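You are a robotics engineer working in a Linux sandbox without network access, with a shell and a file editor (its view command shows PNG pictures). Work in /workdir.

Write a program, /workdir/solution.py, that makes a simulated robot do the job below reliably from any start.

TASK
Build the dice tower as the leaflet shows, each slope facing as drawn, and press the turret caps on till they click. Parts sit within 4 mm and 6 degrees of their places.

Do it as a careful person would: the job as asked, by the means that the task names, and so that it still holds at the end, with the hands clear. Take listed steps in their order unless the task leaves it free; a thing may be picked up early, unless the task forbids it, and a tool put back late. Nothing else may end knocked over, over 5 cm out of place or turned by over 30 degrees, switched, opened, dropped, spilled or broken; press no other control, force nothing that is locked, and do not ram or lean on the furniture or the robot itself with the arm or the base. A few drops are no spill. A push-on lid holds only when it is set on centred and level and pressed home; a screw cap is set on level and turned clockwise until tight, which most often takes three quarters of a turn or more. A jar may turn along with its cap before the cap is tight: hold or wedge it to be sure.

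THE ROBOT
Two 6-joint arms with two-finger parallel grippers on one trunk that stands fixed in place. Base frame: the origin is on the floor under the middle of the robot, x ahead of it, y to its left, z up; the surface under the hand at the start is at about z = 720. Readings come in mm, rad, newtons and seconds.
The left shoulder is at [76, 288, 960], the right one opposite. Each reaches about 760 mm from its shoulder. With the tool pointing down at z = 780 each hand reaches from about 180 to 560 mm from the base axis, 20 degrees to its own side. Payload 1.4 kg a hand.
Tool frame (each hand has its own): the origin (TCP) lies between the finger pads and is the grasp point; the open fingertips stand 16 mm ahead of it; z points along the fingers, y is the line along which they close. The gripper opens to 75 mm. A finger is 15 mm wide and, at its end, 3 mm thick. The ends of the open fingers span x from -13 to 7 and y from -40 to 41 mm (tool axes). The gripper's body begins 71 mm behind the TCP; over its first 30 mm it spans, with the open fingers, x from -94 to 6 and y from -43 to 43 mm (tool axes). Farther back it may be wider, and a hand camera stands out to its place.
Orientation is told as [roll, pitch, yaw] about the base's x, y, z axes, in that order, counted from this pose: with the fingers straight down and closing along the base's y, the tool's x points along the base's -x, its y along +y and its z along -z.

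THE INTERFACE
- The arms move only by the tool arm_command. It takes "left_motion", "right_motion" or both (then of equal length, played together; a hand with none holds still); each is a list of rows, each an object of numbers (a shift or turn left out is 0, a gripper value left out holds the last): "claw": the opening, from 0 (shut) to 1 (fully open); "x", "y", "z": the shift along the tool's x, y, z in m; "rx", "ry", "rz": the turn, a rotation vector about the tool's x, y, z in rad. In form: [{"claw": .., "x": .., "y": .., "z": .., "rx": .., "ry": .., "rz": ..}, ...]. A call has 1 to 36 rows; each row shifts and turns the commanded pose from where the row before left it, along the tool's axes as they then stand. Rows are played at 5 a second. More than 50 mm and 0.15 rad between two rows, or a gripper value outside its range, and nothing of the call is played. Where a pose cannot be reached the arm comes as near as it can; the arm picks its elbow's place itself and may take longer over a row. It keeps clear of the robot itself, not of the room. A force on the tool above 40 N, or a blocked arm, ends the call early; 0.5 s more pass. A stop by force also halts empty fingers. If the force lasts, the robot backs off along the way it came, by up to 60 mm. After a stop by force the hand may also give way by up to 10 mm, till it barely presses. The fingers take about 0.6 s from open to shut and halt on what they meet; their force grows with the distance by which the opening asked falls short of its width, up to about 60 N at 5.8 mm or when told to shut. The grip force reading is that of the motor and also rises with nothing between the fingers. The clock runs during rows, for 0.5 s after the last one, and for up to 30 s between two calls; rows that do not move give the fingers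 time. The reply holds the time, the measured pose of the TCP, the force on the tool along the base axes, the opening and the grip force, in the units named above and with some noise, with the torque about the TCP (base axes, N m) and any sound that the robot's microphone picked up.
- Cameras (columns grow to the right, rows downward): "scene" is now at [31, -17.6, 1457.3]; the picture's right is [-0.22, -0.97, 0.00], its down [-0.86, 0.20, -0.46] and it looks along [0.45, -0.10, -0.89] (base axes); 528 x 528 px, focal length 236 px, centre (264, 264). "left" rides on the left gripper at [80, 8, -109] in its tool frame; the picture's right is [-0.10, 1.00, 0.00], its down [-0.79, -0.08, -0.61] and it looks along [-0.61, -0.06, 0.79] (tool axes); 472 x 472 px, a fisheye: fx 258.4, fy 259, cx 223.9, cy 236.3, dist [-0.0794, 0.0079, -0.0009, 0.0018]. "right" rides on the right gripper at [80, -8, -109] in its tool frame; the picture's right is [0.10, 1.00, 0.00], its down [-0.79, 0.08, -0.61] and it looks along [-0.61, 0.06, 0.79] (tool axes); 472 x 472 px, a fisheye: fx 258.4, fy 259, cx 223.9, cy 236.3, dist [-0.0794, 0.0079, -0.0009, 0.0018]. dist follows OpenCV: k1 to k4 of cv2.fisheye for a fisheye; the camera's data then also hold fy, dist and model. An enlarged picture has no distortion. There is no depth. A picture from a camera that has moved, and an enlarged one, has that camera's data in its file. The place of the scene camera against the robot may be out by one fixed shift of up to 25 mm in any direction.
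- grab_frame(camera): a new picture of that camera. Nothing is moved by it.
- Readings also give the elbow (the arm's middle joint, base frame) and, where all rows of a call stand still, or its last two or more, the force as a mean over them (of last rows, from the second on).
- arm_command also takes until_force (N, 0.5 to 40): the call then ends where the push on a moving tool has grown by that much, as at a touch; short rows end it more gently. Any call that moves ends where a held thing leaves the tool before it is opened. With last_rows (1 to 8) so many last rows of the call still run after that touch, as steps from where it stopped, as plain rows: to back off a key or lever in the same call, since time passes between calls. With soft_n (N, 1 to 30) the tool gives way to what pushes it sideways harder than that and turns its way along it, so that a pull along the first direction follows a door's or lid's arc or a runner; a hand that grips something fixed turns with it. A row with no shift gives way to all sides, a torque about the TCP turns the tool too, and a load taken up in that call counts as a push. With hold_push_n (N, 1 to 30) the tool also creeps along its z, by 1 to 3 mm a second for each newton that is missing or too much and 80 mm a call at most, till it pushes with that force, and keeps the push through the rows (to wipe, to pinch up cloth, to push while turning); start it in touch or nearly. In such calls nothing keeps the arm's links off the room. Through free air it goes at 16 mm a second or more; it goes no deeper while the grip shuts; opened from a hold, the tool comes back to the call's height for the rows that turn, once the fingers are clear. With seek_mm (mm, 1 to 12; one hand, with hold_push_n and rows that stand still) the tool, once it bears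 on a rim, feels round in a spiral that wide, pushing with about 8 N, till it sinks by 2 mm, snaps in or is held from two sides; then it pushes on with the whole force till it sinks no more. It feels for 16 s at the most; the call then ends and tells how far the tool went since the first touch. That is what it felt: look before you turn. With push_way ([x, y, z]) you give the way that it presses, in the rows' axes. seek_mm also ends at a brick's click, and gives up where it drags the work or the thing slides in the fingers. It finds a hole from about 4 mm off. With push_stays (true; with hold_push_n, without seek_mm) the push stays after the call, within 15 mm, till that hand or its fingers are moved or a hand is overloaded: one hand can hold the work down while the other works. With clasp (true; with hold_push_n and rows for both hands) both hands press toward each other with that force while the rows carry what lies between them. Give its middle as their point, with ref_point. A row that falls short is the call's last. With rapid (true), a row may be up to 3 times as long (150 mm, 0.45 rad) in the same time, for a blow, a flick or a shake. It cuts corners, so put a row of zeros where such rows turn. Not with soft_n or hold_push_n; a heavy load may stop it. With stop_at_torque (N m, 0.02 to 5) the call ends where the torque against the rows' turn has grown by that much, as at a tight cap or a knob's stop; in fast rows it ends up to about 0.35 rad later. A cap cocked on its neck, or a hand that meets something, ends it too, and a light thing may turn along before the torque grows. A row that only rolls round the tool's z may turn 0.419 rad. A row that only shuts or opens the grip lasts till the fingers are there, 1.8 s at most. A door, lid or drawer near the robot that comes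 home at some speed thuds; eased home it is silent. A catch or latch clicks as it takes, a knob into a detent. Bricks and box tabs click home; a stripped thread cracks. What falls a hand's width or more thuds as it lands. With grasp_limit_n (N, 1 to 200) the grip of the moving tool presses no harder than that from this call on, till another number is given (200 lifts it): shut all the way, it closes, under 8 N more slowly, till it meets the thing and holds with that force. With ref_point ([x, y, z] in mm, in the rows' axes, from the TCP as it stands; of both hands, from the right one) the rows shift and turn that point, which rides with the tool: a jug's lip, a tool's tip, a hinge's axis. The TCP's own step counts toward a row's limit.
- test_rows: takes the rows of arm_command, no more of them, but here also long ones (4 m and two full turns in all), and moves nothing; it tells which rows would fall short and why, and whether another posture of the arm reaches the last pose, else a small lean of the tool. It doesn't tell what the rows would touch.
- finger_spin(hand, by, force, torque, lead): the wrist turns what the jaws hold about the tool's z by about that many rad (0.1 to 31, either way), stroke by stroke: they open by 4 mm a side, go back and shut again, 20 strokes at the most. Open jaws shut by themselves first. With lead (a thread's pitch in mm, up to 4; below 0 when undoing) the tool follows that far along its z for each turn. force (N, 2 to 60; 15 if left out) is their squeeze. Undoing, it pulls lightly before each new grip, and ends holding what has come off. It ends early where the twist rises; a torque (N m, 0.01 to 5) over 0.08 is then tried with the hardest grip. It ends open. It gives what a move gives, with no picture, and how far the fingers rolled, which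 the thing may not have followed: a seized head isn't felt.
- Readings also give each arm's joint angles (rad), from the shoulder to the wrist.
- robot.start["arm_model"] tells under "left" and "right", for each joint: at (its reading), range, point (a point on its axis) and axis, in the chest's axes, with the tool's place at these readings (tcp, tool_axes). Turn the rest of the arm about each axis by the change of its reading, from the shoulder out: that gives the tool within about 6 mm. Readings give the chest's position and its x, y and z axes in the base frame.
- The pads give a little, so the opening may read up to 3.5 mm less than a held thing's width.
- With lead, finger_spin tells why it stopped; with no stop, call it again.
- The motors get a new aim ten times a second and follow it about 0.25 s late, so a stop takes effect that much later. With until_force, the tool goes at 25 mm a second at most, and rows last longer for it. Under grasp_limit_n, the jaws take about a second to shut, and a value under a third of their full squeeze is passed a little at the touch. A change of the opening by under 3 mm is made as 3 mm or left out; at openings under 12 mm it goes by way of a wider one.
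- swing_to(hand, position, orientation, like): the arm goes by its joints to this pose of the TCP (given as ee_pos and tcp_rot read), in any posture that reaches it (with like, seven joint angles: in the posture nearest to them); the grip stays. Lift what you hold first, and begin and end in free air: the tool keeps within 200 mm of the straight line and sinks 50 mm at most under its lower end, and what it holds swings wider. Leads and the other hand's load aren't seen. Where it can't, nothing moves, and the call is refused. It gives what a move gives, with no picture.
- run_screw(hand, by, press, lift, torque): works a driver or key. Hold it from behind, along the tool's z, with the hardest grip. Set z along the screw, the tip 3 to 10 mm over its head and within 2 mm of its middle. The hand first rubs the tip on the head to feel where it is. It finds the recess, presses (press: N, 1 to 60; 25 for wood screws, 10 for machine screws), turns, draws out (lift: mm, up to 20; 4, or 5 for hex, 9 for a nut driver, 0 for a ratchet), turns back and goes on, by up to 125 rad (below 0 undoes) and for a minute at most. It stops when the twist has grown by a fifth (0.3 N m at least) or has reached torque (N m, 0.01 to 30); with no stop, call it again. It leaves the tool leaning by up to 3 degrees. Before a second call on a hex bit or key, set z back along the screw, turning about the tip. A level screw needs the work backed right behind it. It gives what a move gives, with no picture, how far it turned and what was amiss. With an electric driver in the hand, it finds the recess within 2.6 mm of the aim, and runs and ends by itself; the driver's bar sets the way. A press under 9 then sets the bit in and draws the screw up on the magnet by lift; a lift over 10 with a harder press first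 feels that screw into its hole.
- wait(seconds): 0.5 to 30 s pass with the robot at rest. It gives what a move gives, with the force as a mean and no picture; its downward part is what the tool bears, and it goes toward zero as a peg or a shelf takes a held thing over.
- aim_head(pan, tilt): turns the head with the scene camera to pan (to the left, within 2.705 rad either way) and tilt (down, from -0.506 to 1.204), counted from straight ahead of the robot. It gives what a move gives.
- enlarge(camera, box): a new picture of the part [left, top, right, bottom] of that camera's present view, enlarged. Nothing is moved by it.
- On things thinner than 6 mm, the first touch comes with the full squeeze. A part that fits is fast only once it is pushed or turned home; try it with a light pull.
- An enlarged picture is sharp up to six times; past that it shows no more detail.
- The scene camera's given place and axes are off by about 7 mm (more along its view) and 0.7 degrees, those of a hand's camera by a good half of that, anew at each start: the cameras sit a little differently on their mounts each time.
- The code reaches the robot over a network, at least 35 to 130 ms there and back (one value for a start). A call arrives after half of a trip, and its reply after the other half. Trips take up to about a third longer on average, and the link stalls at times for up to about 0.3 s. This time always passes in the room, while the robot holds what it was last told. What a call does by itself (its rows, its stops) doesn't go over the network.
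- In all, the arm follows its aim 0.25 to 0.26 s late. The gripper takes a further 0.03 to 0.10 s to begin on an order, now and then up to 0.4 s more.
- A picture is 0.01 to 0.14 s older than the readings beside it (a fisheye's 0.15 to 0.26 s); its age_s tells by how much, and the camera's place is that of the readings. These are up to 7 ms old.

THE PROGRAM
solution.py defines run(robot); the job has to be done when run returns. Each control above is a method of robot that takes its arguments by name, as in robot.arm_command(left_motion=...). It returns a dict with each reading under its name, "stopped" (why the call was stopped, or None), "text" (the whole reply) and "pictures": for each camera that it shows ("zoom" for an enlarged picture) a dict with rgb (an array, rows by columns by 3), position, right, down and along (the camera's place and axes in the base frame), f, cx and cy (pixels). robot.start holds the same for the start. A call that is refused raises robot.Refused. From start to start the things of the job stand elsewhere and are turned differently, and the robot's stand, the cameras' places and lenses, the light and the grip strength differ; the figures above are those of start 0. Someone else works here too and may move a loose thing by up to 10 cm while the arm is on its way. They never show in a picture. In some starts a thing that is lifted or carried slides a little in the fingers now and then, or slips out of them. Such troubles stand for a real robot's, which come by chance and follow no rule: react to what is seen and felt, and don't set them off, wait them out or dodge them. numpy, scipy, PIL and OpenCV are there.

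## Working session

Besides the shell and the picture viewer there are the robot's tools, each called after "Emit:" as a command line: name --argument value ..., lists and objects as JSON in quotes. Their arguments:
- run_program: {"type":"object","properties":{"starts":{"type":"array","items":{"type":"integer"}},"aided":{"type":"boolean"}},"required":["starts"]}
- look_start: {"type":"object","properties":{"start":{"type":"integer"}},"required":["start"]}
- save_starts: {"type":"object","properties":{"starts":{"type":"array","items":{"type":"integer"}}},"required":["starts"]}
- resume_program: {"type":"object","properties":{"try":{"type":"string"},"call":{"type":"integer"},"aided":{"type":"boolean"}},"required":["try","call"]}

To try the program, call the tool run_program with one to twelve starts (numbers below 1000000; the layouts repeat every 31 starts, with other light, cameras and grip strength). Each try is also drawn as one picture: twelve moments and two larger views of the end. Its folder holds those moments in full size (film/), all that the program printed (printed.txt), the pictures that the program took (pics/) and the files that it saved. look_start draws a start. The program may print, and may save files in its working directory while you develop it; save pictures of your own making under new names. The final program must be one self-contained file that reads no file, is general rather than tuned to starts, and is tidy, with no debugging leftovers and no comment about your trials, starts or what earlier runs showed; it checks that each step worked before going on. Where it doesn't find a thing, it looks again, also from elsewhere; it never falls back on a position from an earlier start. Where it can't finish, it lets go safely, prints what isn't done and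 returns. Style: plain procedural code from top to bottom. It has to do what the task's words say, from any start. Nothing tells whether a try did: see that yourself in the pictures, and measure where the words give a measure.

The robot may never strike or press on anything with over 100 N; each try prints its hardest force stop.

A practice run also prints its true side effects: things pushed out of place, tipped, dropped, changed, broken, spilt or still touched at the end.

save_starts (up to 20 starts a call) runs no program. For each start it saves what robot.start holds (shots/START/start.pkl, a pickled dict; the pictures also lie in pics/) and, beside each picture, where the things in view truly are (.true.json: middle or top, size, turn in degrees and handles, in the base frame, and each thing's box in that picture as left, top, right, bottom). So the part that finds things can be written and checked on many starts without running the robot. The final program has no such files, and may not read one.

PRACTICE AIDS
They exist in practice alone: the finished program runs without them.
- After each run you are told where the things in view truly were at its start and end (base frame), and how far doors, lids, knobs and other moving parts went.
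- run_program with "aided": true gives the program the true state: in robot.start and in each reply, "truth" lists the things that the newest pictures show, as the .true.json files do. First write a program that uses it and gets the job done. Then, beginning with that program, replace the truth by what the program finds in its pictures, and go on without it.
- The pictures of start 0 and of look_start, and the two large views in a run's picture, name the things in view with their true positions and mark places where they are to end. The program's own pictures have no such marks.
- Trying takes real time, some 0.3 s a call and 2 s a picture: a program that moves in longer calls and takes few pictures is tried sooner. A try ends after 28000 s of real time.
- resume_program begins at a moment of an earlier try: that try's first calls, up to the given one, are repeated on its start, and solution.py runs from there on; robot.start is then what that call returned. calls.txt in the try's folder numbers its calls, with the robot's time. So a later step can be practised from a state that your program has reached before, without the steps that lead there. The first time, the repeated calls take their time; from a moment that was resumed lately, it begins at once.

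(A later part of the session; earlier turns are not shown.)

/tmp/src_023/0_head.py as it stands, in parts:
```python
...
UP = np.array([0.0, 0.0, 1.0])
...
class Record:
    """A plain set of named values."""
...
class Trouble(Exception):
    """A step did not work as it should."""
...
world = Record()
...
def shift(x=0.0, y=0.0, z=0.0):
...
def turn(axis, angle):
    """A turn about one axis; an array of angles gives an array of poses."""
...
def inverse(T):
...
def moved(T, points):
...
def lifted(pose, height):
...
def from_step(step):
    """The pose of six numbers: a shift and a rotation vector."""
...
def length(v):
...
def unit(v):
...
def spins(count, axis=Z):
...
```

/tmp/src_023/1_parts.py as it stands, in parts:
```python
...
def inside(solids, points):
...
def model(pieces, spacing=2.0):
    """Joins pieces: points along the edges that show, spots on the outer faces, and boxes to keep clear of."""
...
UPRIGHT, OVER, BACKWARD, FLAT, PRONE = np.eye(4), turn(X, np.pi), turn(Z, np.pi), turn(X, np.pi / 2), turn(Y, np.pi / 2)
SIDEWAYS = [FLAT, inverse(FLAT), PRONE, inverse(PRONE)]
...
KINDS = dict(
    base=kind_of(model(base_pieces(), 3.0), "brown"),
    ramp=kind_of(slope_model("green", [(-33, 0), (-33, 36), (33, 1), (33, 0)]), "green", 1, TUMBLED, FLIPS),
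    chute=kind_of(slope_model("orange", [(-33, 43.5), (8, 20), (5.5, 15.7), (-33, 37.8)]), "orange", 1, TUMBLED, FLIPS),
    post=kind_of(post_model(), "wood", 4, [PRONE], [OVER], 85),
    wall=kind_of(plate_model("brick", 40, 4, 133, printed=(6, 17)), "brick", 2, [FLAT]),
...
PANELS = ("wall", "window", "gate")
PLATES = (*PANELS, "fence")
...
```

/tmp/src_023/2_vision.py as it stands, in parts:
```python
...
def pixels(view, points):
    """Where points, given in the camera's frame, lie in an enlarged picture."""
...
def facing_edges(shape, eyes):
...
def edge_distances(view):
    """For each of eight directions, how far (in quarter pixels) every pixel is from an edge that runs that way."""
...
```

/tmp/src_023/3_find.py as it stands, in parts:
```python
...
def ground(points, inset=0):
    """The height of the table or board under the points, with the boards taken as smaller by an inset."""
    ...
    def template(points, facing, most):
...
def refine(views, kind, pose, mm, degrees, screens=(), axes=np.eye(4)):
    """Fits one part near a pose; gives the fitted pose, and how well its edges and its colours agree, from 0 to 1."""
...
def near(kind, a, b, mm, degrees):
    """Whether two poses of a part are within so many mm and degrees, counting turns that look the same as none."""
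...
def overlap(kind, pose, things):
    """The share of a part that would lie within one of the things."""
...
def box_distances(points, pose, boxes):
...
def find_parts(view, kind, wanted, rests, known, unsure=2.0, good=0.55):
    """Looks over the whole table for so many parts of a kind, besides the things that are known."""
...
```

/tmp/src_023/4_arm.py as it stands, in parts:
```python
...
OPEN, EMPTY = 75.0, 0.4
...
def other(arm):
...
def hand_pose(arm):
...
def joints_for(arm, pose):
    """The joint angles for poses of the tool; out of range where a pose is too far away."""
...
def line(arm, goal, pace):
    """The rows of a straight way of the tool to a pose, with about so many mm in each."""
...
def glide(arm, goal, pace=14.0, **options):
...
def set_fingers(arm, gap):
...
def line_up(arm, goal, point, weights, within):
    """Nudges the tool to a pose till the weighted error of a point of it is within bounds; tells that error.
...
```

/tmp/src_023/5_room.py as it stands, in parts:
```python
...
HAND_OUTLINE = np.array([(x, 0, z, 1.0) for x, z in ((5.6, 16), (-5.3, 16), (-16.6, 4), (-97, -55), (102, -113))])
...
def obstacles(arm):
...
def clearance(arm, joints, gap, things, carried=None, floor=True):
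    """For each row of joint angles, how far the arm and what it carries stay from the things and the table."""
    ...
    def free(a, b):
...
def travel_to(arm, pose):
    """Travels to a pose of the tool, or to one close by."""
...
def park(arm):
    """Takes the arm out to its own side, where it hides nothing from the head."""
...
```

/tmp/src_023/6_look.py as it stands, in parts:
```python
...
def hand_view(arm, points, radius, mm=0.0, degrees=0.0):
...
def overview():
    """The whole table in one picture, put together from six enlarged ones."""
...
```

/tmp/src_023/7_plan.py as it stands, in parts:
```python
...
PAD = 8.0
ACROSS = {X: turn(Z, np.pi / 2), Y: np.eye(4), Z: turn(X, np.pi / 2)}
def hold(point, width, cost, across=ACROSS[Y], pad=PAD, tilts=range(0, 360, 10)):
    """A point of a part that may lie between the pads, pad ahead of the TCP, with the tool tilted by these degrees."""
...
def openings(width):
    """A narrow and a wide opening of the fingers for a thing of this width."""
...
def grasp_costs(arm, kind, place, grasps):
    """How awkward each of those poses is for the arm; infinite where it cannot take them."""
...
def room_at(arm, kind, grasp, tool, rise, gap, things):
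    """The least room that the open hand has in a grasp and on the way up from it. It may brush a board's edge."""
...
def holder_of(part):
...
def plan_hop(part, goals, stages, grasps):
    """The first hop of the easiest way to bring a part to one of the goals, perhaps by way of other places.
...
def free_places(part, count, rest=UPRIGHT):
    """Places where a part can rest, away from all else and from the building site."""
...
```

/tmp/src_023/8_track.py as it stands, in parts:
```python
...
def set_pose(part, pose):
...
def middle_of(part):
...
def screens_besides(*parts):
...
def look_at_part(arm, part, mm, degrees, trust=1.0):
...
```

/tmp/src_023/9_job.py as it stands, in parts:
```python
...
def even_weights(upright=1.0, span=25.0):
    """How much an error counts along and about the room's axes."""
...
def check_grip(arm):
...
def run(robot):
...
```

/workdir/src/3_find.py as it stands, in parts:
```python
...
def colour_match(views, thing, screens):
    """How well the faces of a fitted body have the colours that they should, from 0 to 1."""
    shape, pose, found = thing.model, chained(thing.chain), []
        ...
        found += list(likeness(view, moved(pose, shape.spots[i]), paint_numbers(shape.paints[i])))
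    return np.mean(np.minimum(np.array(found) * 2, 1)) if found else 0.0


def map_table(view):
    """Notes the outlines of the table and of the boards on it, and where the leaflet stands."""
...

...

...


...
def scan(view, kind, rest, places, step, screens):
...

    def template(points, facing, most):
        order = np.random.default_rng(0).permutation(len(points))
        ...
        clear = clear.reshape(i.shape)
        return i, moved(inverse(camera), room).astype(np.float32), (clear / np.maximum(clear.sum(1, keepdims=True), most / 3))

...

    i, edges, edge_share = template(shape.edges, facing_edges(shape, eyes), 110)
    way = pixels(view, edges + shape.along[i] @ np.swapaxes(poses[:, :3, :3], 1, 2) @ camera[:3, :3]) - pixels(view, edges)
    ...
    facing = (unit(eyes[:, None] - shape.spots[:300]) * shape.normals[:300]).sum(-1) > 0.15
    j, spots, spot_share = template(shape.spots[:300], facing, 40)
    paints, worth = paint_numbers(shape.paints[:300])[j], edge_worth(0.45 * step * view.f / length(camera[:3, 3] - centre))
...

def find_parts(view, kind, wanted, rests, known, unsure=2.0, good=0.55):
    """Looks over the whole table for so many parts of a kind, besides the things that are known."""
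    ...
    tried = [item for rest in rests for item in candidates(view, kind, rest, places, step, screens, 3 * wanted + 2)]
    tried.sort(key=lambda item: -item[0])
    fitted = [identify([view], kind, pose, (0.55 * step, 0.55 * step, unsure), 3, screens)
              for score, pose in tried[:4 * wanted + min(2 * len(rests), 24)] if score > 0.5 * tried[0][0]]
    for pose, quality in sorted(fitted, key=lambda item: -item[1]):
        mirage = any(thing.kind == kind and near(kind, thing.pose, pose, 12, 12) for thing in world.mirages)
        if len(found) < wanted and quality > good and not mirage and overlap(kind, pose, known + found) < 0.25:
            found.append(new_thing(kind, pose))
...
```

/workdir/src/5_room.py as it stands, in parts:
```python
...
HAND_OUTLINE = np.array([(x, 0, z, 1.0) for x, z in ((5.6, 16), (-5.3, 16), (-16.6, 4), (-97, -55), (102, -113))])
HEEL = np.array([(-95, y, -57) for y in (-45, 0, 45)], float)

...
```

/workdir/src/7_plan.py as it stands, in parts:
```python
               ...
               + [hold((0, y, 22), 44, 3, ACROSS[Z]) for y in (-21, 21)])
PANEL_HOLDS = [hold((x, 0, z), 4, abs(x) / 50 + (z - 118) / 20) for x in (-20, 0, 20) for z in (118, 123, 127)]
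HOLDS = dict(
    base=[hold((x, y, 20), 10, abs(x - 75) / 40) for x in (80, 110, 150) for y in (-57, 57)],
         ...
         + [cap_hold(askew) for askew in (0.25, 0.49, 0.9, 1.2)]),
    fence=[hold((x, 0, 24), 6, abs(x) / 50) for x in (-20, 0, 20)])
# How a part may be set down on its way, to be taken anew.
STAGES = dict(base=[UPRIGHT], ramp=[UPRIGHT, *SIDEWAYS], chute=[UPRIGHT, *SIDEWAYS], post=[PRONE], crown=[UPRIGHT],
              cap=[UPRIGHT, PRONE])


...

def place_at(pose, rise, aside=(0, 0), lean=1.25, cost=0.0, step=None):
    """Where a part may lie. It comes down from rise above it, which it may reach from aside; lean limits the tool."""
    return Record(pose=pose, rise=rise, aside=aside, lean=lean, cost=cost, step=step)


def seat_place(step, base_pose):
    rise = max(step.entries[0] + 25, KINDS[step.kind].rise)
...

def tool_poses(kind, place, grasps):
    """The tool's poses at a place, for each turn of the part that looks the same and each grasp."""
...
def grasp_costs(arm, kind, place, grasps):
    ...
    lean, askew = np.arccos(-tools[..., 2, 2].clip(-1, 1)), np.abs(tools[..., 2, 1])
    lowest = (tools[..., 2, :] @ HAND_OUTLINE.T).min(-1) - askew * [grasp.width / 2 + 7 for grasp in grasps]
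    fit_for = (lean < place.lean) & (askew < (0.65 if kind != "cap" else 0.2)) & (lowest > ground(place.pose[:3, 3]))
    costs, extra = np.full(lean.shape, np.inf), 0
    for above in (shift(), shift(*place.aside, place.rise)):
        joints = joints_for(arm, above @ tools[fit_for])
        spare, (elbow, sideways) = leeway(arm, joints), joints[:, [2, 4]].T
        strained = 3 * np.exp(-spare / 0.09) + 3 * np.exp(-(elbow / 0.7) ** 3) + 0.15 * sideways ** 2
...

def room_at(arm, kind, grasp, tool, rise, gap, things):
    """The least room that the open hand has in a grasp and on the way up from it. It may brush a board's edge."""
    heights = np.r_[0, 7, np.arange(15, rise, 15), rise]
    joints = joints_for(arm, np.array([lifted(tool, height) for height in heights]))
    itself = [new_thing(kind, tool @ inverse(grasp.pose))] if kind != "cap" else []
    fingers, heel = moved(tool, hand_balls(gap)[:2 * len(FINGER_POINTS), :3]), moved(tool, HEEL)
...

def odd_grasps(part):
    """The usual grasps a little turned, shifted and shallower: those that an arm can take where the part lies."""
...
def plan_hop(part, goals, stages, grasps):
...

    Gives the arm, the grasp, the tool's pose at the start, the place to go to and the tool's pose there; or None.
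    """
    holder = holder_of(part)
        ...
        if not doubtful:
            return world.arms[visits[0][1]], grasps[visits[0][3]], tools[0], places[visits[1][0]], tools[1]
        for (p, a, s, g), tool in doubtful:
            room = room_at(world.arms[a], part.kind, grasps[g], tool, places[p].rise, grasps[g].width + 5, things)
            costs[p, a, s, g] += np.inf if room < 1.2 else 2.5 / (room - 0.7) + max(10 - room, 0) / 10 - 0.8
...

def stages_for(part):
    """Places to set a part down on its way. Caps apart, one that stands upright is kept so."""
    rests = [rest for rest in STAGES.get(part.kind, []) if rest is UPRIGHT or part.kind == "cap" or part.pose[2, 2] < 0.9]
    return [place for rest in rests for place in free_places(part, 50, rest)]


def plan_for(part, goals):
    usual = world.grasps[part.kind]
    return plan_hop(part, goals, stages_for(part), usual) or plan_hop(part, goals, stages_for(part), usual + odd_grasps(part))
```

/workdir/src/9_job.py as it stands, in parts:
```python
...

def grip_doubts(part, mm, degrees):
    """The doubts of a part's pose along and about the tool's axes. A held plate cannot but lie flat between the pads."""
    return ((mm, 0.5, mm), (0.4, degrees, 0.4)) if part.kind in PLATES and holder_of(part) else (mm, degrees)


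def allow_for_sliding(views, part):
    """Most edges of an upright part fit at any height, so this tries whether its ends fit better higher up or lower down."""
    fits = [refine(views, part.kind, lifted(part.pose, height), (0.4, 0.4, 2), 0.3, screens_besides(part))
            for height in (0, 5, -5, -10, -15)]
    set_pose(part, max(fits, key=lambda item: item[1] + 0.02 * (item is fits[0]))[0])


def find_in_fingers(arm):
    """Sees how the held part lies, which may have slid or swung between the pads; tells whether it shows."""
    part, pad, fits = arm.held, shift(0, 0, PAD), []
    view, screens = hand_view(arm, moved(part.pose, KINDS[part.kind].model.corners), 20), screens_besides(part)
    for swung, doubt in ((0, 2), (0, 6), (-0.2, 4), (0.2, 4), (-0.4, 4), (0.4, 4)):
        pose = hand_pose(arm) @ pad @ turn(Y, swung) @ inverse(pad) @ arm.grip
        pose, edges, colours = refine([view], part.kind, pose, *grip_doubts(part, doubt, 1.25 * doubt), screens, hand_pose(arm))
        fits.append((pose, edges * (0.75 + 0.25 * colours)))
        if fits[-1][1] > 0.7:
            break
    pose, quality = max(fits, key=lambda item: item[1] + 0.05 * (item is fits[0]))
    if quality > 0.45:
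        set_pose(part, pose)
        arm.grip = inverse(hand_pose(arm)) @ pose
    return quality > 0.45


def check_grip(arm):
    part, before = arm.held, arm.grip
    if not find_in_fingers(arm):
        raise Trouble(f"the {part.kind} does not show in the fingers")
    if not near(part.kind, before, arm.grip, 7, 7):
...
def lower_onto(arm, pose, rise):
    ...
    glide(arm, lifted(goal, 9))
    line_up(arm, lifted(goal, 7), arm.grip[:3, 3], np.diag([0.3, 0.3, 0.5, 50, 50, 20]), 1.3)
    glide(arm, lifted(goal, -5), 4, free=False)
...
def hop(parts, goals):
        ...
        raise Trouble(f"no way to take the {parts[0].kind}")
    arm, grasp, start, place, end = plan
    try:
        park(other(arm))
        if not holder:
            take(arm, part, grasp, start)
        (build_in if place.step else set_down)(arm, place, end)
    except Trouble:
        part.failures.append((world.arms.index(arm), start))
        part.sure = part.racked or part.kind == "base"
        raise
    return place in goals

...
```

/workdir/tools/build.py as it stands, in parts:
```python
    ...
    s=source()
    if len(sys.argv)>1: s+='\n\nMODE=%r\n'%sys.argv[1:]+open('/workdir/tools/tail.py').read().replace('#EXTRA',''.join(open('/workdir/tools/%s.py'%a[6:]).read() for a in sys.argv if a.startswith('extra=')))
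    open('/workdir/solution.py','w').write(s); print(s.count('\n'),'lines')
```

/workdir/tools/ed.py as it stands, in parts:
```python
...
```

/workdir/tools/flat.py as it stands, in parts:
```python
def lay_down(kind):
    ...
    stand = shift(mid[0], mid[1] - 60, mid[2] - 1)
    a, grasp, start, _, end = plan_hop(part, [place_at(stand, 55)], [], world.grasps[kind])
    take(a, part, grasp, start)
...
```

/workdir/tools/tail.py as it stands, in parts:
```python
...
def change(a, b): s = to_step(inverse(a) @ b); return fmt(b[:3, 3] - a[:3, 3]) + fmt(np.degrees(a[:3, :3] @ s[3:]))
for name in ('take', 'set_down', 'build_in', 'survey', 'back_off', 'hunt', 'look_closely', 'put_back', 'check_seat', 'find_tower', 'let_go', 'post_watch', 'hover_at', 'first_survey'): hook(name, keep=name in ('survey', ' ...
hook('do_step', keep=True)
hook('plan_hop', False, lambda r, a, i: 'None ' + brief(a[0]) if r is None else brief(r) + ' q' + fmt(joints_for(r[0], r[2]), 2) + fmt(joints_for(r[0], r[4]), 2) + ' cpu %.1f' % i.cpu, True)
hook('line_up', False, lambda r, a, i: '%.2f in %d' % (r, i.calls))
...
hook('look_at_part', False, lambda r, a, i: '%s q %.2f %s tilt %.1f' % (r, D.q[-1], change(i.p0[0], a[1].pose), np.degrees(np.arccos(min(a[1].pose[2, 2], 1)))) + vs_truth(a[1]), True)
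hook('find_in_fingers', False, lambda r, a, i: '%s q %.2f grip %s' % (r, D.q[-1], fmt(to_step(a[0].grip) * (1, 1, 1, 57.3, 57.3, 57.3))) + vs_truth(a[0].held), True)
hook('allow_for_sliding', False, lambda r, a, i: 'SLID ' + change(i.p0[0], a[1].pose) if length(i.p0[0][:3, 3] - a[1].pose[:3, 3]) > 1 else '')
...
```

View /workdir/v/a.png

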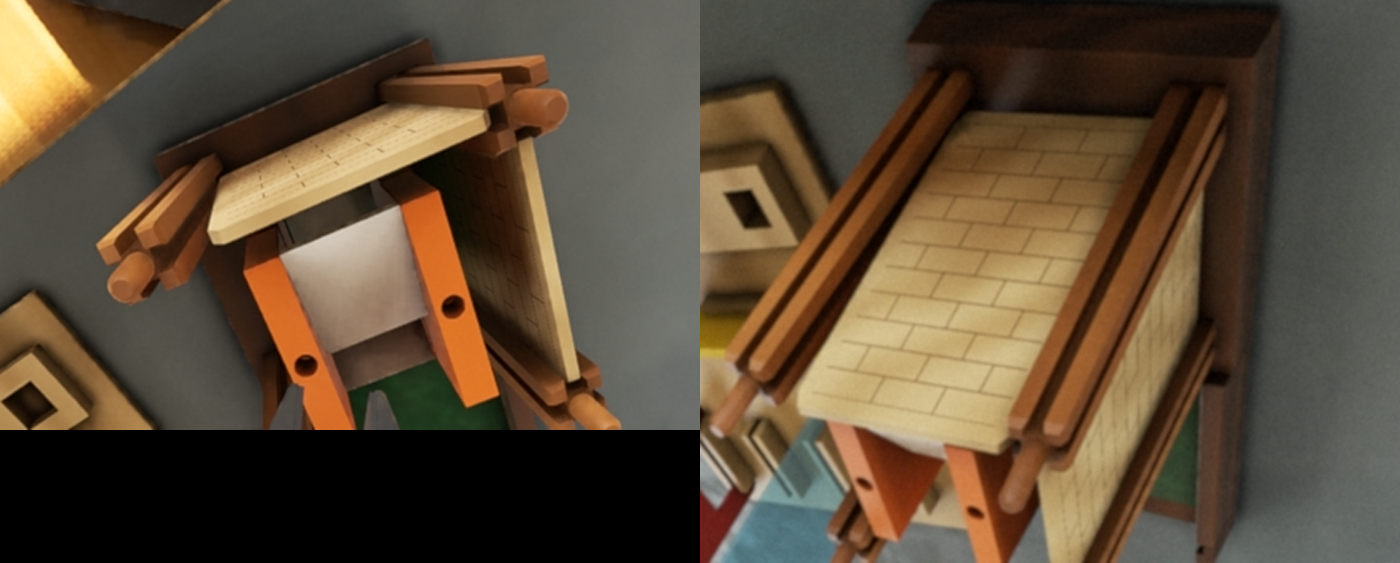

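```bash
cd /workdir
python3 - <<'EOF'
import sys; sys.path.insert(0,'tools')
from ed import *
sub('7','''PANEL_HOLDS = [hold((x, 0, z), 4, abs(x) / 50 + (z - 118) / 20) for x in (-20, 0, 20) for z in (118, 123, 127)]
''','''PANEL_HOLDS = ([hold((x, 0, z), 4, abs(x) / 50 + (z - 118) / 20) for x in (-20, 0, 20) for z in (118, 123, 127)]
               + [hold((x, 0, z), 4, 4) for x in (-29, 29) for z in (13, 120)])
''')
sub('7','''    fence=[hold((x, 0, 24), 6, abs(x) / 50) for x in (-20, 0, 20)])
# How a part may be set down on its way, to be taken anew.
STAGES = dict(base=[UPRIGHT], ramp=[UPRIGHT, *SIDEWAYS], chute=[UPRIGHT, *SIDEWAYS], post=[PRONE], crown=[UPRIGHT],
              cap=[UPRIGHT, PRONE])
''','''    fence=([hold((x, 0, 24), 6, abs(x) / 50) for x in (-20, 0, 20)] + [hold((x, 0, 17), 6, 3) for x in (-44, 44)]
           + [hold((x, y, 17), 34, 3, ACROSS[Z], 16, range(45, 360, 90)) for x in (-30, 30) for y in (-2, 2)]))
# How a part may be set down on its way, to be taken anew.
STAGES = dict(base=[UPRIGHT], ramp=[UPRIGHT, *SIDEWAYS], chute=[UPRIGHT, *SIDEWAYS], post=[PRONE], crown=[UPRIGHT],
              cap=[UPRIGHT, PRONE], **dict.fromkeys(PLATES, [UPRIGHT, OVER, PRONE, inverse(PRONE)]))
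''')
func('7','place_at','''
def place_at(pose, rise, aside=(0, 0), lean=1.25, cost=0.0, step=None):
    """Where a part may lie. It comes down from rise above it, which it may reach from aside; lean limits the tool;
    keeper is the arm that has to stay with the part there, lest it topple."""
    return Record(pose=pose, rise=rise, aside=aside, lean=lean, cost=cost, step=step, keeper=None)
''')
sub('7','''def tool_poses(''','''def drawn(tool, distance):
    """A pose of the tool drawn up as steeply as it can go without moving along its closing line."""
    return shift(*distance * unit(UP - tool[:3, 1] * tool[2, 1])) @ tool


def tool_poses(''')
sub('7','''    lowest = (tools[..., 2, :] @ HAND_OUTLINE.T).min(-1) - askew * [grasp.width / 2 + 7 for grasp in grasps]
    fit_for = (lean < place.lean) & (askew < (0.65 if kind != "cap" else 0.2)) & (lowest > ground(place.pose[:3, 3]))
''','''    lowest = (tools[..., 2, :] @ HAND_OUTLINE.T).min(-1) - askew * [grasp.width / 2 + 7 for grasp in grasps]
    fit_for = (lean < place.lean) & (askew < (0.85 if kind != "cap" else 0.2)) & (lowest > ground(moved(tools, (0, 0, PAD))))
    if place.keeper:
        top = moved(place.pose, KINDS[kind].model.corners)[:, 2].max()
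        fit_for &= (arm is place.keeper) & (tools[..., :3, 1] @ place.pose[:3, 1] > 0) & (tools[..., 2, 3] > top - 25)
''')
sub('7',"np.array([lifted(tool, height) for height in heights]))\n    itself","np.array([drawn(tool, height) for height in heights]))\n    itself")
func('7','odd_grasps','''
def odd_grasp(kind):
    """One of the usual grasps, a little turned, shifted and shallower."""
    dice, pad = world.dice, shift(0, 0, 10)
    grasp = world.grasps[kind][dice.integers(len(world.grasps[kind]))]
    change = turn(Y, dice.uniform(-0.09, 0.09)) @ shift(dice.uniform(-3, 3), 0, dice.uniform(-3.5, 0))
    return Record(pose=grasp.pose @ pad @ change @ inverse(pad), width=grasp.width, cost=grasp.cost)


def rim_grasp(kind):
    """A grasp anywhere on the rim of a plate. It may come at a slant to the faces, which then turn flat to the pads."""
    dice, shape = world.dice, KINDS[kind].model
    side = shift(*shape.middle) @ turn(Y, dice.integers(4) * np.pi / 2) @ turn(Z, dice.integers(2) * np.pi)
    half, thick, back = moved(inverse(side), shape.corners).max(0)
    depth, slant, tilt = dice.uniform((7, -0.7, -0.9), (22, 0.7, 0.9))
    rim, skew = side @ shift(dice.uniform(-1, 1) * (half - 8), 0, -back), (depth + 3) * np.tan(slant)
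    pose = rim @ turn(X, slant) @ shift(0, skew / 2, depth) @ turn(Y, tilt) @ shift(0, 0, -16)
    cost = 40 / depth + 10 * abs(slant) if inside(shape.solids, moved(rim, [(-5, 0, 5), (5, 0, 5)])).all() else np.inf
    return Record(pose=pose, width=2 * thick / np.cos(slant) + abs(skew), cost=cost)


def within_reach(part, chance_grasp, most):
    """Of many grasps picked by chance, some that an arm can take where the part lies."""
    grasps = [chance_grasp(part.kind) for _ in range(12000)]
    costs = [grasp_costs(arm, part.kind, place_at(part.pose, part.rise), grasps) for arm in world.arms]
    return [grasp for grasp, cost in zip(grasps, np.min(costs, (0, 1))) if np.isfinite(cost)][:most]
''')
sub('7','''    Gives the arm, the grasp, the tool's pose at the start, the place to go to and the tool's pose there; or None.
''','''    Gives the arm, the grasp's width, the place to go to, and the tool's poses at both ends of each hop; or None.
''')
sub('7',"            return world.arms[visits[0][1]], grasps[visits[0][3]], tools[0], places[visits[1][0]], tools[1]",
"            return Record(arm=world.arms[visits[0][1]], width=grasps[visits[0][3]].width, place=places[visits[1][0]], tools=tools)")
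func('7','stages_for','''
def stages_for(part):
    """Places to set a part down on its way. A slope or post that stands upright is kept so."""
    keep_upright = part.racked or part.kind in ("ramp", "chute", "post") and part.pose[2, 2] > 0.9 and not holder_of(part)
    places = [place for rest in STAGES[part.kind] if rest is UPRIGHT or not keep_upright for place in free_places(part, 50, rest)]
    if part.kind in PANELS:
        for place in places:
            place.keeper = world.arms[int(place.pose[1, 3] < world.dice.uniform(-150, 350))]
    return places
''')
func('7','plan_for','''
def plan_for(part, goals):
    """The next hop for a part. A fallen plate may just be picked up somehow, with no place to go to as yet."""
    usual = world.grasps[part.kind]
    fallen = part.kind in PLATES and not holder_of(part) and part.pose[2, 2] < 0.95
    grasps = within_reach(part, rim_grasp, 1200) if fallen else []
    plan = grasps and plan_hop(part, [place_at(part.pose, part.rise)], [], grasps)
    if plan:
        plan.place = None
    return (plan or plan_hop(part, goals, stages_for(part), usual)
            or plan_hop(part, goals, stages_for(part), usual + within_reach(part, odd_grasp, 500)))
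''')
sub('7','def room_at(arm, kind, grasp, tool, rise, gap, things):','def room_at(arm, kind, held_at, tool, rise, gap, things):')
sub('7','tool @ inverse(grasp.pose))] if kind','tool @ inverse(held_at))] if kind')
sub('7','part.kind, grasps[g], tool,','part.kind, grasps[g].pose, tool,')
sub('5','HEEL = np.array([(-95, y, -57) for y in (-45, 0, 45)], float)','HEEL = np.array([(x, y, -57) for x in (-95, 6) for y in (-45, 0, 45)], float)')

func('9','grip_doubts','''
def grip_doubts(part, mm, degrees):
    """The doubts of a part's pose along and about the tool's axes. Held by its faces, it lies flat between the pads."""
    return ((mm, 0.5, mm), (0.5, degrees, 0.5)) if part.kind in (*PLATES, "post") and holder_of(part) else (mm, degrees)


def squared(kind, grip):
    """A grip on a plate or post, with its faces turned flat to the pads and midway between them."""
    if kind not in (*PLATES, "post"):
        return grip
    across, pad = np.abs(grip[1, :3]).argmax(), shift(0, 0, PAD)
    axis = np.cross(grip[:3, across], (0, np.sign(grip[1, across]), 0))
    grip = pad @ from_step(np.r_[0, 0, 0, unit(axis) * np.arcsin(length(axis))]) @ inverse(pad) @ grip
    return shift(0, -moved(grip, KINDS[kind].model.middle)[1]) @ grip
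''')
func('9','find_in_fingers','''
def find_in_fingers(arm):
    """Sees how the held part lies, which may have slid or swung between the pads; tells whether it shows."""
    part, pad, fits = arm.held, shift(0, 0, PAD), []
    corners, screens = KINDS[part.kind].model.corners, screens_besides(part)
    for swings, doubts in (((0, 0, -0.2, 0.2, -0.4, 0.4), (2, 6, 4, 4, 4, 4)), (np.arange(-1.6, 1.7, 0.2), [5] * 17)):
        poses = hand_pose(arm) @ pad @ turn(Y, np.array(swings)) @ inverse(pad) @ squared(part.kind, arm.grip)
        view = hand_view(arm, moved(poses if fits else poses[:1], corners).reshape(-1, 3), 20)
        for pose, doubt in zip(poses, doubts):
            pose, edges, colours = refine([view], part.kind, pose, *grip_doubts(part, doubt, 1.25 * doubt), screens, hand_pose(arm))
            fits.append((pose, edges * (0.75 + 0.25 * colours)))
            if fits[-1][1] > 0.7 and len(fits) <= 6:
                break
        pose, quality = max(fits, key=lambda item: item[1] + 0.05 * (item is fits[0]))
        if quality > 0.55:
            break
    if quality > 0.45:
        set_pose(part, pose)
        arm.grip = inverse(hand_pose(arm)) @ pose
    return quality > 0.45
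''')
func('9','take','''
def seize(arm, part, held_at, width):
    """Shuts the fingers on a part and lifts it free."""
    set_fingers(arm, 0)
    if not (EMPTY if part.kind in PLATES else width - 4) < arm.gap < width + 3:
        raise Trouble(f"the fingers have missed the {part.kind}")
    arm.held, arm.grip, part.home = part, squared(part.kind, inverse(held_at)), part.pose
    rise, part.rise, part.racked = part.rise, KINDS[part.kind].rise, False
    glide(arm, lifted(hand_pose(arm), rise), 10, free=False)
    check_grip(arm)


def take(arm, part, width, tool):
    """Takes a part with the tool at the given pose. The hand pauses where the room gets narrow."""
    planned, held_at = part.pose, inverse(part.pose) @ tool
    narrow, wide = openings(width)
    others = [thing for thing in obstacles(arm) if thing is not part]
    room = [room_at(arm, part.kind, held_at, tool, part.rise, gap, others) for gap in (narrow, wide)]
    set_fingers(arm, wide if room[1] > min(4, room[0] - 0.5) else narrow)
    travel_to(arm, drawn(tool, part.rise))
    sight_for_taking(arm, part, planned, ((4, 4, 3), 1 if part.racked else 3, 0.035))
    line_up(arm, drawn(part.pose @ held_at, part.rise), (0, 0, PAD), even_weights(0.3 + abs(tool[2, 1])), 2.5)
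    heights = np.arange(0, part.rise, 3)
    joints = joints_for(arm, np.array([drawn(part.pose @ held_at, height) for height in heights]))
    tight = heights[clearance(arm, joints, arm.gap, obstacles(arm), floor=False) < 6.5]
    for height, pace in [(tight.max() + 3, 14), (0, 6)] if len(tight) else [(0, 10)]:
        glide(arm, drawn(part.pose @ held_at, height or 1.5), pace, free=height > 0)
        sight_for_taking(arm, part, planned, (1.5, 0.7 if part.racked else 1.5), height > 0)
        weights = even_weights(max(0.4 if height else 0.8, abs(tool[2, 1])))
        if line_up(arm, drawn(part.pose @ held_at, height), (0, 0, PAD), weights, 1.1) > 5:
            raise Trouble(f"something keeps the hand from the {part.kind}")
    seize(arm, part, held_at, width)
''')
sub('9',"np.diag([0.3, 0.3, 0.5, 50, 50, 20]), 1.3)","np.diag([0.4, 0.4, 0.4, 70, 70, 30]), 1.1)")
func('9','set_down','''
def set_down(arm, place, tools):
    """Sets the held part down. One that could topple stays between the fingers, which slide along it to the next grasp."""
    part = arm.held
    travel_to(arm, lifted(tools[0], place.rise))
    check_grip(arm)
    lower_onto(arm, place.pose, 0 if place.keeper else place.rise)
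    if place.keeper:
        glide(arm, tools[1], 8, free=False)
        seize(arm, part, inverse(part.pose) @ hand_pose(arm), 4)
    elif not look_at_part(arm, part, (3, 3, 2), 3):
        raise Trouble(f"the {part.kind} does not stand as it was set down")
    part.sure = True
''')
sub('9','''    arm, grasp, start, place, end = plan
    try:
        park(other(arm))
        if not holder:
            take(arm, part, grasp, start)
        (build_in if place.step else set_down)(arm, place, end)
    except Trouble:
        part.failures.append((world.arms.index(arm), start))
        part.sure = part.racked or part.kind == "base"
        raise
    return place in goals''','''    try:
        park(other(plan.arm))
        if not holder:
            take(plan.arm, part, plan.width, plan.tools[0])
        if plan.place and plan.place.step:
            build_in(plan.arm, plan.place, plan.tools[1])
        elif plan.place:
            set_down(plan.arm, plan.place, plan.tools[1:])
    except Trouble:
        part.failures.append((world.arms.index(plan.arm), plan.tools[0]))
        part.sure = part.racked or part.kind == "base"
        raise
    return plan.place in goals''')
sub('/workdir/tools/tail.py',"brief(r) + ' q' + fmt(joints_for(r[0], r[2]), 2) + fmt(joints_for(r[0], r[4]), 2)","brief((r.arm, Record(pose=inverse(a[0].pose) @ r.tools[0], width=r.width), r.tools[0], r.place, r.tools[1], len(r.tools) // 2)) + ' q' + fmt(joints_for(r.arm, r.tools[0]), 2) + fmt(joints_for(r.arm, r.tools[1]), 2)")
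EOF
python3 tools/names.py; cat > /tmp/a.py <<'EOF'
import sys; sys.path.insert(0,'/workdir/tools')
from sol import *
for r in ('023_start2','023_start69','023_start73'):
  S=[s for s in states(r) if s[2]=='plan_hop']
  S=[s for s in S if s[3]==S[-1][3]]
  for s in S[1:][::4][:4]:
    part,goals=restore(r,s)[:2]; t=time.time(); p=plan_for(part,goals)
    print(r,s[0],part.kind,middle_of(part),'normal',part.pose[:3,1],'z',part.pose[:3,2],bool(holder_of(part)),'->',p and (p.arm.name,round(p.width,1),moved(inverse(part.pose)@p.tools[0],(0,0,16)),p.tools[0][2,1:3],p.place and p.place.pose[:3,3],len(p.tools)),round(time.time()-t,1))
EOF
python3 /tmp/a.py
```

```text
unused ['cap_hold', 'os', 'state']
longest line 279
023_start2 530 wall [ 317.37 -453.79  769.31] normal [ 0.84 -0.    0.54] z [-0.53 -0.18  0.83] False -> ('right', np.float64(4.3), array([ 26.98,   0.12, 111.82]), array([ 0.55, -0.82]), None, 2) 1.0
023_start2 543 wall [ 317.37 -453.79  769.31] normal [ 0.84 -0.    0.54] z [-0.53 -0.18  0.83] False -> ('right', np.float64(4.9), array([ 11.48,  -0.35, 111.38]), array([ 0.51, -0.85]), None, 2) 1.0
023_start2 560 wall [ 324.5  -484.94  721.25] normal [0.93 0.1  0.36] z [-0.33 -0.23  0.92] False -> ('right', np.float64(4.1), array([  5.63,  -0.03, 111.41]), array([ 0.36, -0.93]), None, 2) 1.0
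023_start2 576 wall [ 308.35 -468.99  727.34] normal [0.94 0.06 0.32] z [-0.31 -0.11  0.94] False -> ('right', np.float64(4.7), array([-22.71,  -0.25, 112.86]), array([ 0.29, -0.93]), None, 2) 1.1Traceback (most recent call last):
  File "/tmp/a.py", line 7, in <module>
    part,goals=restore(r,s)[:2]; t=time.time(); p=plan_for(part,goals)
                                                  ~~~~~~~~^^^^^^^^^^^^
  File "/workdir/src/7_plan.py", line 234, in plan_for
    return (plan or plan_hop(part, goals, stages_for(part), usual)
                    ~~~~~~~~^^^^^^^^^^^^^^^^^^^^^^^^^^^^^^^^^^^^^^
  File "/workdir/src/7_plan.py", line 153, in plan_hop
    costs = np.array([[grasp_costs(arm, part.kind, place, grasps) for arm in world.arms] for place in places], np.float32)
                       ~~~~~~~~~~~^^^^^^^^^^^^^^^^^^^^^^^^^^^^^^^
  File "/workdir/src/7_plan.py", line 86, in grasp_costs
    if place.keeper:
       ^^^^^^^^^^^^
AttributeError: 'Record' object has no attribute 'keeper'
```

```bash
cd /workdir; cat > /tmp/b.py <<'EOF'
import sys; sys.path.insert(0,'/workdir/tools')
from sol import *
ims=[]
for r,n in (('023_start2',495),('023_start69',527),('023_start73',519)):
  s=[s for s in states(r) if s[2]=='survey' and s[0]>=n][0]; restore(r,s)
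  calls=[int(l.split()[0]) for l in open(f'/workdir/runs/{r}/calls.txt') if 'enlarge' in l]; world.robot.n=min(c for c in calls if c>s[0])-1; print(r,s[0],world.robot.n)
  v=overview(); u=pixels(v,moved(inverse(world.head),np.array([[740,50,780],[260,-600,720],[260,50,720]]))).astype(int); lo,hi=u.min(0),u.max(0)
  ims.append(v.rgb[lo[1]:hi[1],lo[0]:hi[0],::-1])
mont(ims,'/workdir/v/a.png',3,520)
EOF
python3 /tmp/b.py; for r in 2 69 73; do grep "look_closely" runs/023_start$r/trace.txt | sed 's/  */ /g' | cut -d' ' -f2,5- | tail -9| tr '\n' '|'; echo; done
```

```text
023_start2 495 496
023_start69 527 528
023_start73 522 523
508 wall@[336 -438 724 -87 21] |514 look_closely Trouble('the wall is not where it seemed to be') |528 wall@[337 -445 722 -86 21] |549 wall@[353 -460 712 -89 36] |558 wall@[343 -447 694 -82 23] |567 wall@[331 -469 657 -82 23] |
540 wall@[286 -396 721 -95 21] |543 look_closely Trouble('the wall is not where it seemed to be') |555 wall@[287 -383 723 -94 21] |575 wall@[287 -389 722 -94 21] |581 look_closely Trouble('the wall is not where it seemed to be') |596 wall@[370 -347 752 86 88] |606 wall@[501 -356 731 -6 89] |616 wall@[575 -207 727 -92 91] |
519 window@[517 -329 745 -12 1] |529 window@[393 -46 720 167 2] |539 window@[414 -219 728 73 1] |549 window@[415 -219 728 73 1] |559 window@[414 -219 728 73 1] |569 window@[399 -48 720 167 2] |
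```

View /workdir/v/a.png

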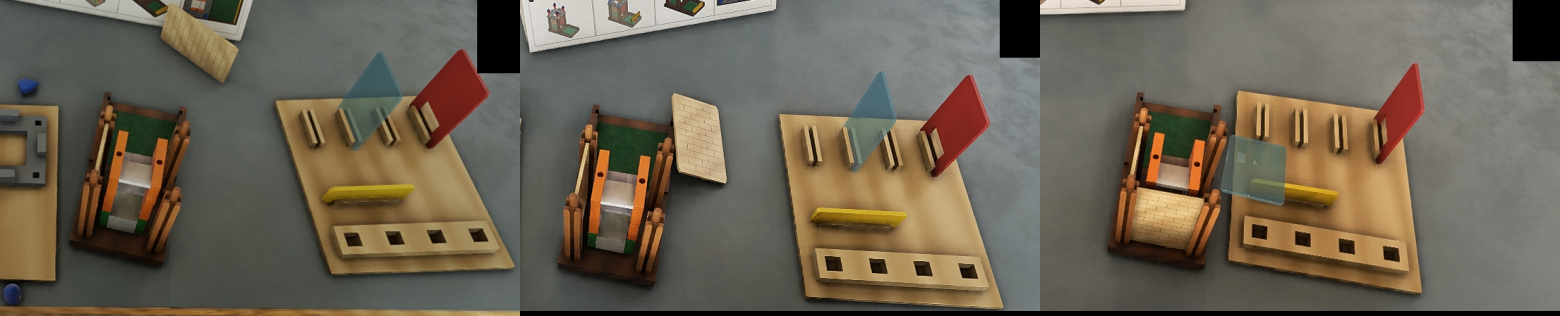

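```bash
cd /workdir; python3 - <<'EOF'
import sys; sys.path.insert(0,'tools')
from ed import *
func('3','overlap','''
def possible(kind, pose, things, mm=8):
    """Whether a part can lie so, give or take some mm: not sunk in the ground or in one of the things, and not afloat."""
    points = moved(pose, np.vstack([KINDS[kind].model.spots[:150], KINDS[kind].model.corners]))
    height = (points[:, 2] - ground(points, 4)).min()
    gaps = np.array([box_distances(points, thing.pose, KINDS[thing.kind].model.boxes) for thing in things])
    return height > -mm and min(height, gaps.min()) < mm + 4 and (gaps[:, :150] < 1.5).mean(1).max() < 0.25 + 0.35 * (kind in PLATES)


def any_rests(kind):
    """The ways in which a fallen part may rest: level, on top of something, or leaning at any angle."""
    leaning = [turn(Y, polar) @ spin for polar in np.arange(0.35, 3, 0.35) for count in [round(18 * np.sin(polar))]
               for spin in spins(count)[:count // KINDS[kind].folds + 1]]
    return [lifted(rest, height) for rest in KINDS[kind].rests for height in (0, 12, 25)] + leaning
''')
sub('3','''    tried.sort(key=lambda item: -item[0])
    fitted = [identify([view], kind, pose, (0.55 * step, 0.55 * step, unsure), 3, screens)
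              for score, pose in tried[:4 * wanted + min(2 * len(rests), 24)] if score > 0.5 * tried[0][0]]
''','''    tried.sort(key=lambda item: -item[0])
    tried = [(score * 0.97 ** sum(near(kind, pose, better, 40, 181) for _, better in tried[:k]), pose)
             for k, (score, pose) in enumerate(tried[:150]) if score > 0.5 * tried[0][0]]
    fitted = [identify([view], kind, pose, (0.55 * step, 0.55 * step, unsure), degrees, screens)
              for _, pose in sorted(tried, key=lambda item: -item[0])[:4 * wanted + min(2 * len(rests), 40)]]
''')
sub('3',"known, unsure=2.0, good=0.55):","known, unsure=2.0, degrees=3.0, good=0.55):")
sub('3',"overlap(kind, pose, known + found) < 0.25:","possible(kind, pose, known + found, 3 * unsure):")
EOF
cat > /tmp/b.py <<'EOF'
import sys; sys.path.insert(0,'/workdir/tools')
from sol import *
ims=[]
_id=identify; R=[]
def identify(*a,**k):
    r=_id(*a,**k); R.append((r,a[2])); return r
import sol; sol.identify=identify
for r,n,kind,true in (('023_start2',495,'wall',(674,-246,760)),('023_start69',527,'wall',(499,-192,739)),('023_start73',519,'window',(451,-235,756))):
  s=[s for s in states(r) if s[2]=='survey' and s[0]>=n][0]; restore(r,s)
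  calls=[int(l.split()[0]) for l in open(f'/workdir/runs/{r}/calls.txt') if 'enlarge' in l]; world.robot.n=min(c for c in calls if c>s[0])-1
  world.things=[t for t in world.things if t.kind!=kind or t.step]
  v=overview(); R.clear(); t=time.time(); f=find_parts(v,kind,1,any_rests(kind),world.things,4,6); print(r,true,len(any_rests(kind)),round(time.time()-t),[middle_of(x) for x in f])
  for k,((p,q),p0) in sorted(enumerate(R),key=lambda x:-x[1][0][1])[:6]: print('  ',k,round(q,2),moved(p,KINDS[kind].model.middle).round(),p[:3,1],possible(kind,p,world.things,12))
EOF
python3 /tmp/b.py
```

```text
Still running in the background as job /tmp/bash_jobs.1000/64c17a34d8dc (pid 4252).
```

```bash
cd /workdir; cat /tmp/bash_jobs.1000/64c17a34d8dc/stdout; kill -- -$(cat /tmp/bash_jobs.1000/64c17a34d8dc/pid); cat > /tmp/c.py <<'EOF'
import sys; sys.path.insert(0,'/workdir/tools')
from sol import *
import cProfile,pstats
r,n,kind='023_start2',495,'wall'
s=[s for s in states(r) if s[2]=='survey' and s[0]>=n][0]; restore(r,s); world.robot.n=496
world.things=[t for t in world.things if t.kind!=kind or t.step]
v=overview(); edge_distances(v); print(len(any_rests(kind)))
cProfile.run("find_parts(v,kind,1,any_rests(kind)[30:32],world.things,4,6)",'/tmp/p'); pstats.Stats('/tmp/p').sort_stats('tottime').print_stats(6)
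EOF
timeout 200 python3 /tmp/c.py | grep -v "^$" | cut -c1-130
```

```text
65
Sun Jan  3 22:51:35 2027    /tmp/p
         810705 function calls in 8.055 seconds
   Ordered by: internal time
   List reduced from 271 to 6 due to restriction <6>
   ncalls  tottime  percall  cumtime  percall filename:lineno(function)
    68847    2.491    0.000    2.491    0.000 {method 'reduce' of 'numpy.ufunc' objects}
       66    1.617    0.024    7.301    0.111 /workdir/src/3_find.py:117(scan)
     3116    1.060    0.000    3.719    0.001 /workdir/src/2_vision.py:45(hidden)
      784    0.997    0.001    1.334    0.002 /workdir/src/3_find.py:137(lookup)
       56    0.248    0.004    0.327    0.006 /workdir/src/2_vision.py:198(score)
```

```bash
cd /workdir; python3 - <<'EOF'
import sys; sys.path.insert(0,'tools')
from ed import *
sub('3','''def map_table(view):''','''def changes_only(view, earlier):
    """The view with its colours blacked out where it looks as an earlier picture does."""
    a, b = (np.log(cv2.GaussianBlur(cv2.resize(rgb, view.size), (0, 0), 1.5) + np.float32(12)) for rgb in (view.rgb, earlier))
    changed = (length(a - b - np.median((a - b)[::9, ::9], (0, 1))) > 0.1).astype(np.uint8)
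    changed = cv2.dilate(cv2.erode(changed, np.ones((3, 3), np.uint8)), np.ones((11, 11), np.uint8))
    return Record(**{**vars(view), "rgb": view.rgb * changed[..., None]})


def map_table(view):''')
EOF
cat > /tmp/b.py <<'EOF'
import sys; sys.path.insert(0,'/workdir/tools')
from sol import *
ims=[]
_id=identify; R=[]
def identify(*a,**k):
    r=_id(*a,**k); R.append((r,a[2])); return r
import sol; sol.identify=identify
for r,n,kind,true in (('023_start2',495,'wall',(674,-246,760)),('023_start69',527,'wall',(499,-192,739)),('023_start73',519,'window',(451,-235,756))):
  s=[s for s in states(r) if s[2]=='survey' and s[0]>=n][0]; restore(r,s); n0=[s for s in states(r) if s[2]=='do_step'][0][0]
  world.robot.n=n0-6; first=overview().rgb
  calls=[int(l.split()[0]) for l in open(f'/workdir/runs/{r}/calls.txt') if 'enlarge' in l]; world.robot.n=min(c for c in calls if c>s[0])-1
  world.things=[t for t in world.things if t.kind!=kind or t.step]
  v=changes_only(overview(),first); ims.append(v.rgb[:,:,::-1]); mont(ims,'/workdir/v/a.png',3,520)
  if len(sys.argv)>1: continue
  R.clear(); t=time.time(); f=find_parts(v,kind,1,any_rests(kind),world.things,4,6); print(r,true,len(any_rests(kind)),round(time.time()-t),[middle_of(x) for x in f])
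  for k,((p,q),p0) in sorted(enumerate(R),key=lambda x:-x[1][0][1])[:5]: print('  ',k,round(q,2),moved(p,KINDS[kind].model.middle).round(),p[:3,1],possible(kind,p,world.things,12),flush=True)
EOF
timeout 500 python3 /tmp/b.py
```

```text
023_start2 (674, -246, 760) 65 199 [array([ 312.3 , -450.18,  787.11])]
   4 0.98 [ 312. -450.  787.] [0.93 0.06 0.36] True
   30 0.98 [ 313. -460.  788.] [0.93 0.06 0.36] True
   1 0.97 [ 314. -449.  782.] [0.93 0.06 0.36] True
   20 0.76 [390.  58. 786.] [ 0.88 -0.03  0.48] True
   26 0.73 [ 294. -463.  782.] [0.94 0.07 0.33] True
023_start69 (499, -192, 739) 65 185 [array([ 260.92, -400.72,  785.  ])]
   15 0.98 [ 261. -401.  785.] [ 0.93 -0.08  0.36] True
   2 0.98 [ 259. -415.  787.] [ 0.93 -0.08  0.36] True
   11 0.94 [ 264. -386.  781.] [ 0.93 -0.08  0.36] True
   33 0.91 [ 264. -426.  772.] [ 0.93 -0.08  0.36] True
   41 0.91 [ 261. -350.  796.] [ 0.93 -0.08  0.36] True
```

View /workdir/v/a.png

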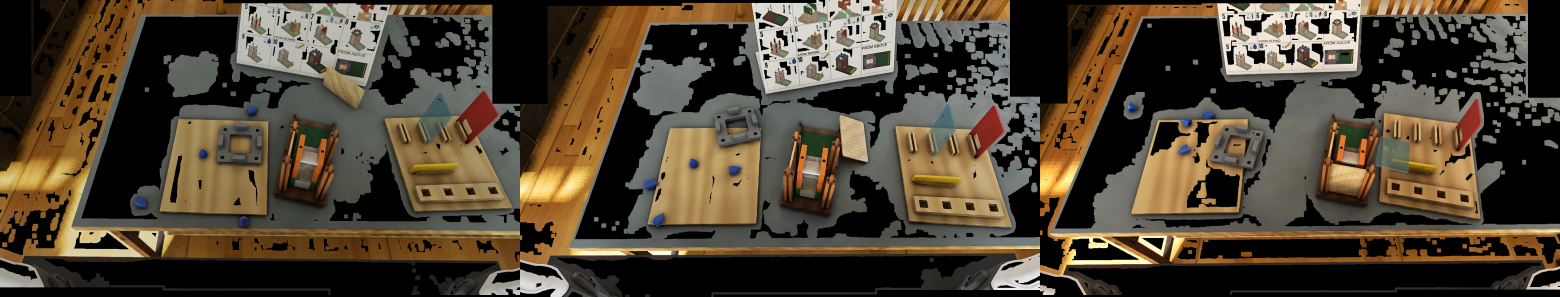

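```bash
cd /workdir; python3 - <<'EOF'
import sys; sys.path.insert(0,'tools')
from ed import *
func('3','changes_only','''def changes_only(view, earlier):
    """The view with its colours blacked out where it looks as an earlier one from the same place does."""
    before = cv2.warpAffine(earlier.rgb, np.c_[np.eye(2), view.centre - earlier.centre], view.size.tolist())
    a, b = (np.log(cv2.GaussianBlur(rgb, (0, 0), 1.5) + np.float32(12)) for rgb in (view.rgb, before))
    changed = (length(a - b - np.median((a - b)[::9, ::9], (0, 1))) > 0.12).astype(np.uint8)
    changed = cv2.dilate(cv2.erode(changed, np.ones((3, 3), np.uint8)), np.ones((11, 11), np.uint8))
    return Record(**{**vars(view), "rgb": view.rgb * changed[..., None]})
''')
sub('3','''    """How well the faces of a fitted body have the colours that they should, from 0 to 1."""''','''    """How well the faces of a fitted body have the colours that they should, from 0 to 1; low if they hardly show."""''')
sub('3',"    return np.mean(np.minimum(np.array(found) * 2, 1)) if found else 0.0","    return np.minimum(np.array(found) * 2, 1).sum() / max(len(found), len(shape.spots[:900]) / 10)")
sub('3',"    def template(points, facing, most):","    def template(points, facing, fewest, most):")
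sub('3',"keepdims=True), most / 3))","keepdims=True), fewest))")
sub('3',"facing_edges(shape, eyes), 110)","facing_edges(shape, eyes), 36, 110)")
sub('3',"template(shape.spots[:300], facing, 40)","template(shape.spots[:300], facing, len(shape.spots[:300]) / 9, 40)")
EOF
sed -i 's/first=overview().rgb/first=overview()/' /tmp/b.py; timeout 500 python3 /tmp/b.py
```

```text
023_start2 (674, -246, 760) 65 154 [array([ 666.59, -236.81,  768.4 ])]
   1 0.71 [ 667. -237.  768.] [ 0.68 -0.73 -0.03] True
   3 0.69 [ 667. -237.  768.] [ 0.67 -0.74 -0.03] True
   5 0.66 [ 643. -241.  770.] [ 0.27 -0.49  0.83] True
   13 0.64 [ 332. -444.  793.] [-0.98  0.18 -0.03] True
   21 0.62 [ 670. -233.  769.] [-0.55  0.84  0.02] True
023_start69 (499, -192, 739) 65 106 [array([ 290.65, -374.37,  766.51])]
   18 0.7 [ 291. -374.  767.] [0.67 0.07 0.74] True
   7 0.68 [ 434. -355.  748.] [-0.08  0.27  0.96] True
   10 0.67 [ 283. -352.  795.] [ 0.97 -0.25 -0.01] True
   14 0.67 [ 437. -353.  752.] [-0.    0.24  0.97] True
   37 0.63 [ 442. -357.  742.] [-0.02  0.33  0.94] True
023_start73 (451, -235, 756) 65 215 [array([ 443.38, -242.28,  750.01])]
   24 0.94 [ 443. -242.  750.] [ 0.36 -0.07  0.93] True
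   0 0.94 [ 440. -241.  755.] [ 0.37 -0.08  0.93] True
   26 0.93 [ 439. -240.  757.] [ 0.37 -0.08  0.93] True
   11 0.69 [ 427. -226.  797.] [ 0.91 -0.35  0.25] True
   13 0.69 [ 426. -225.  798.] [ 0.91 -0.35  0.25] True
```

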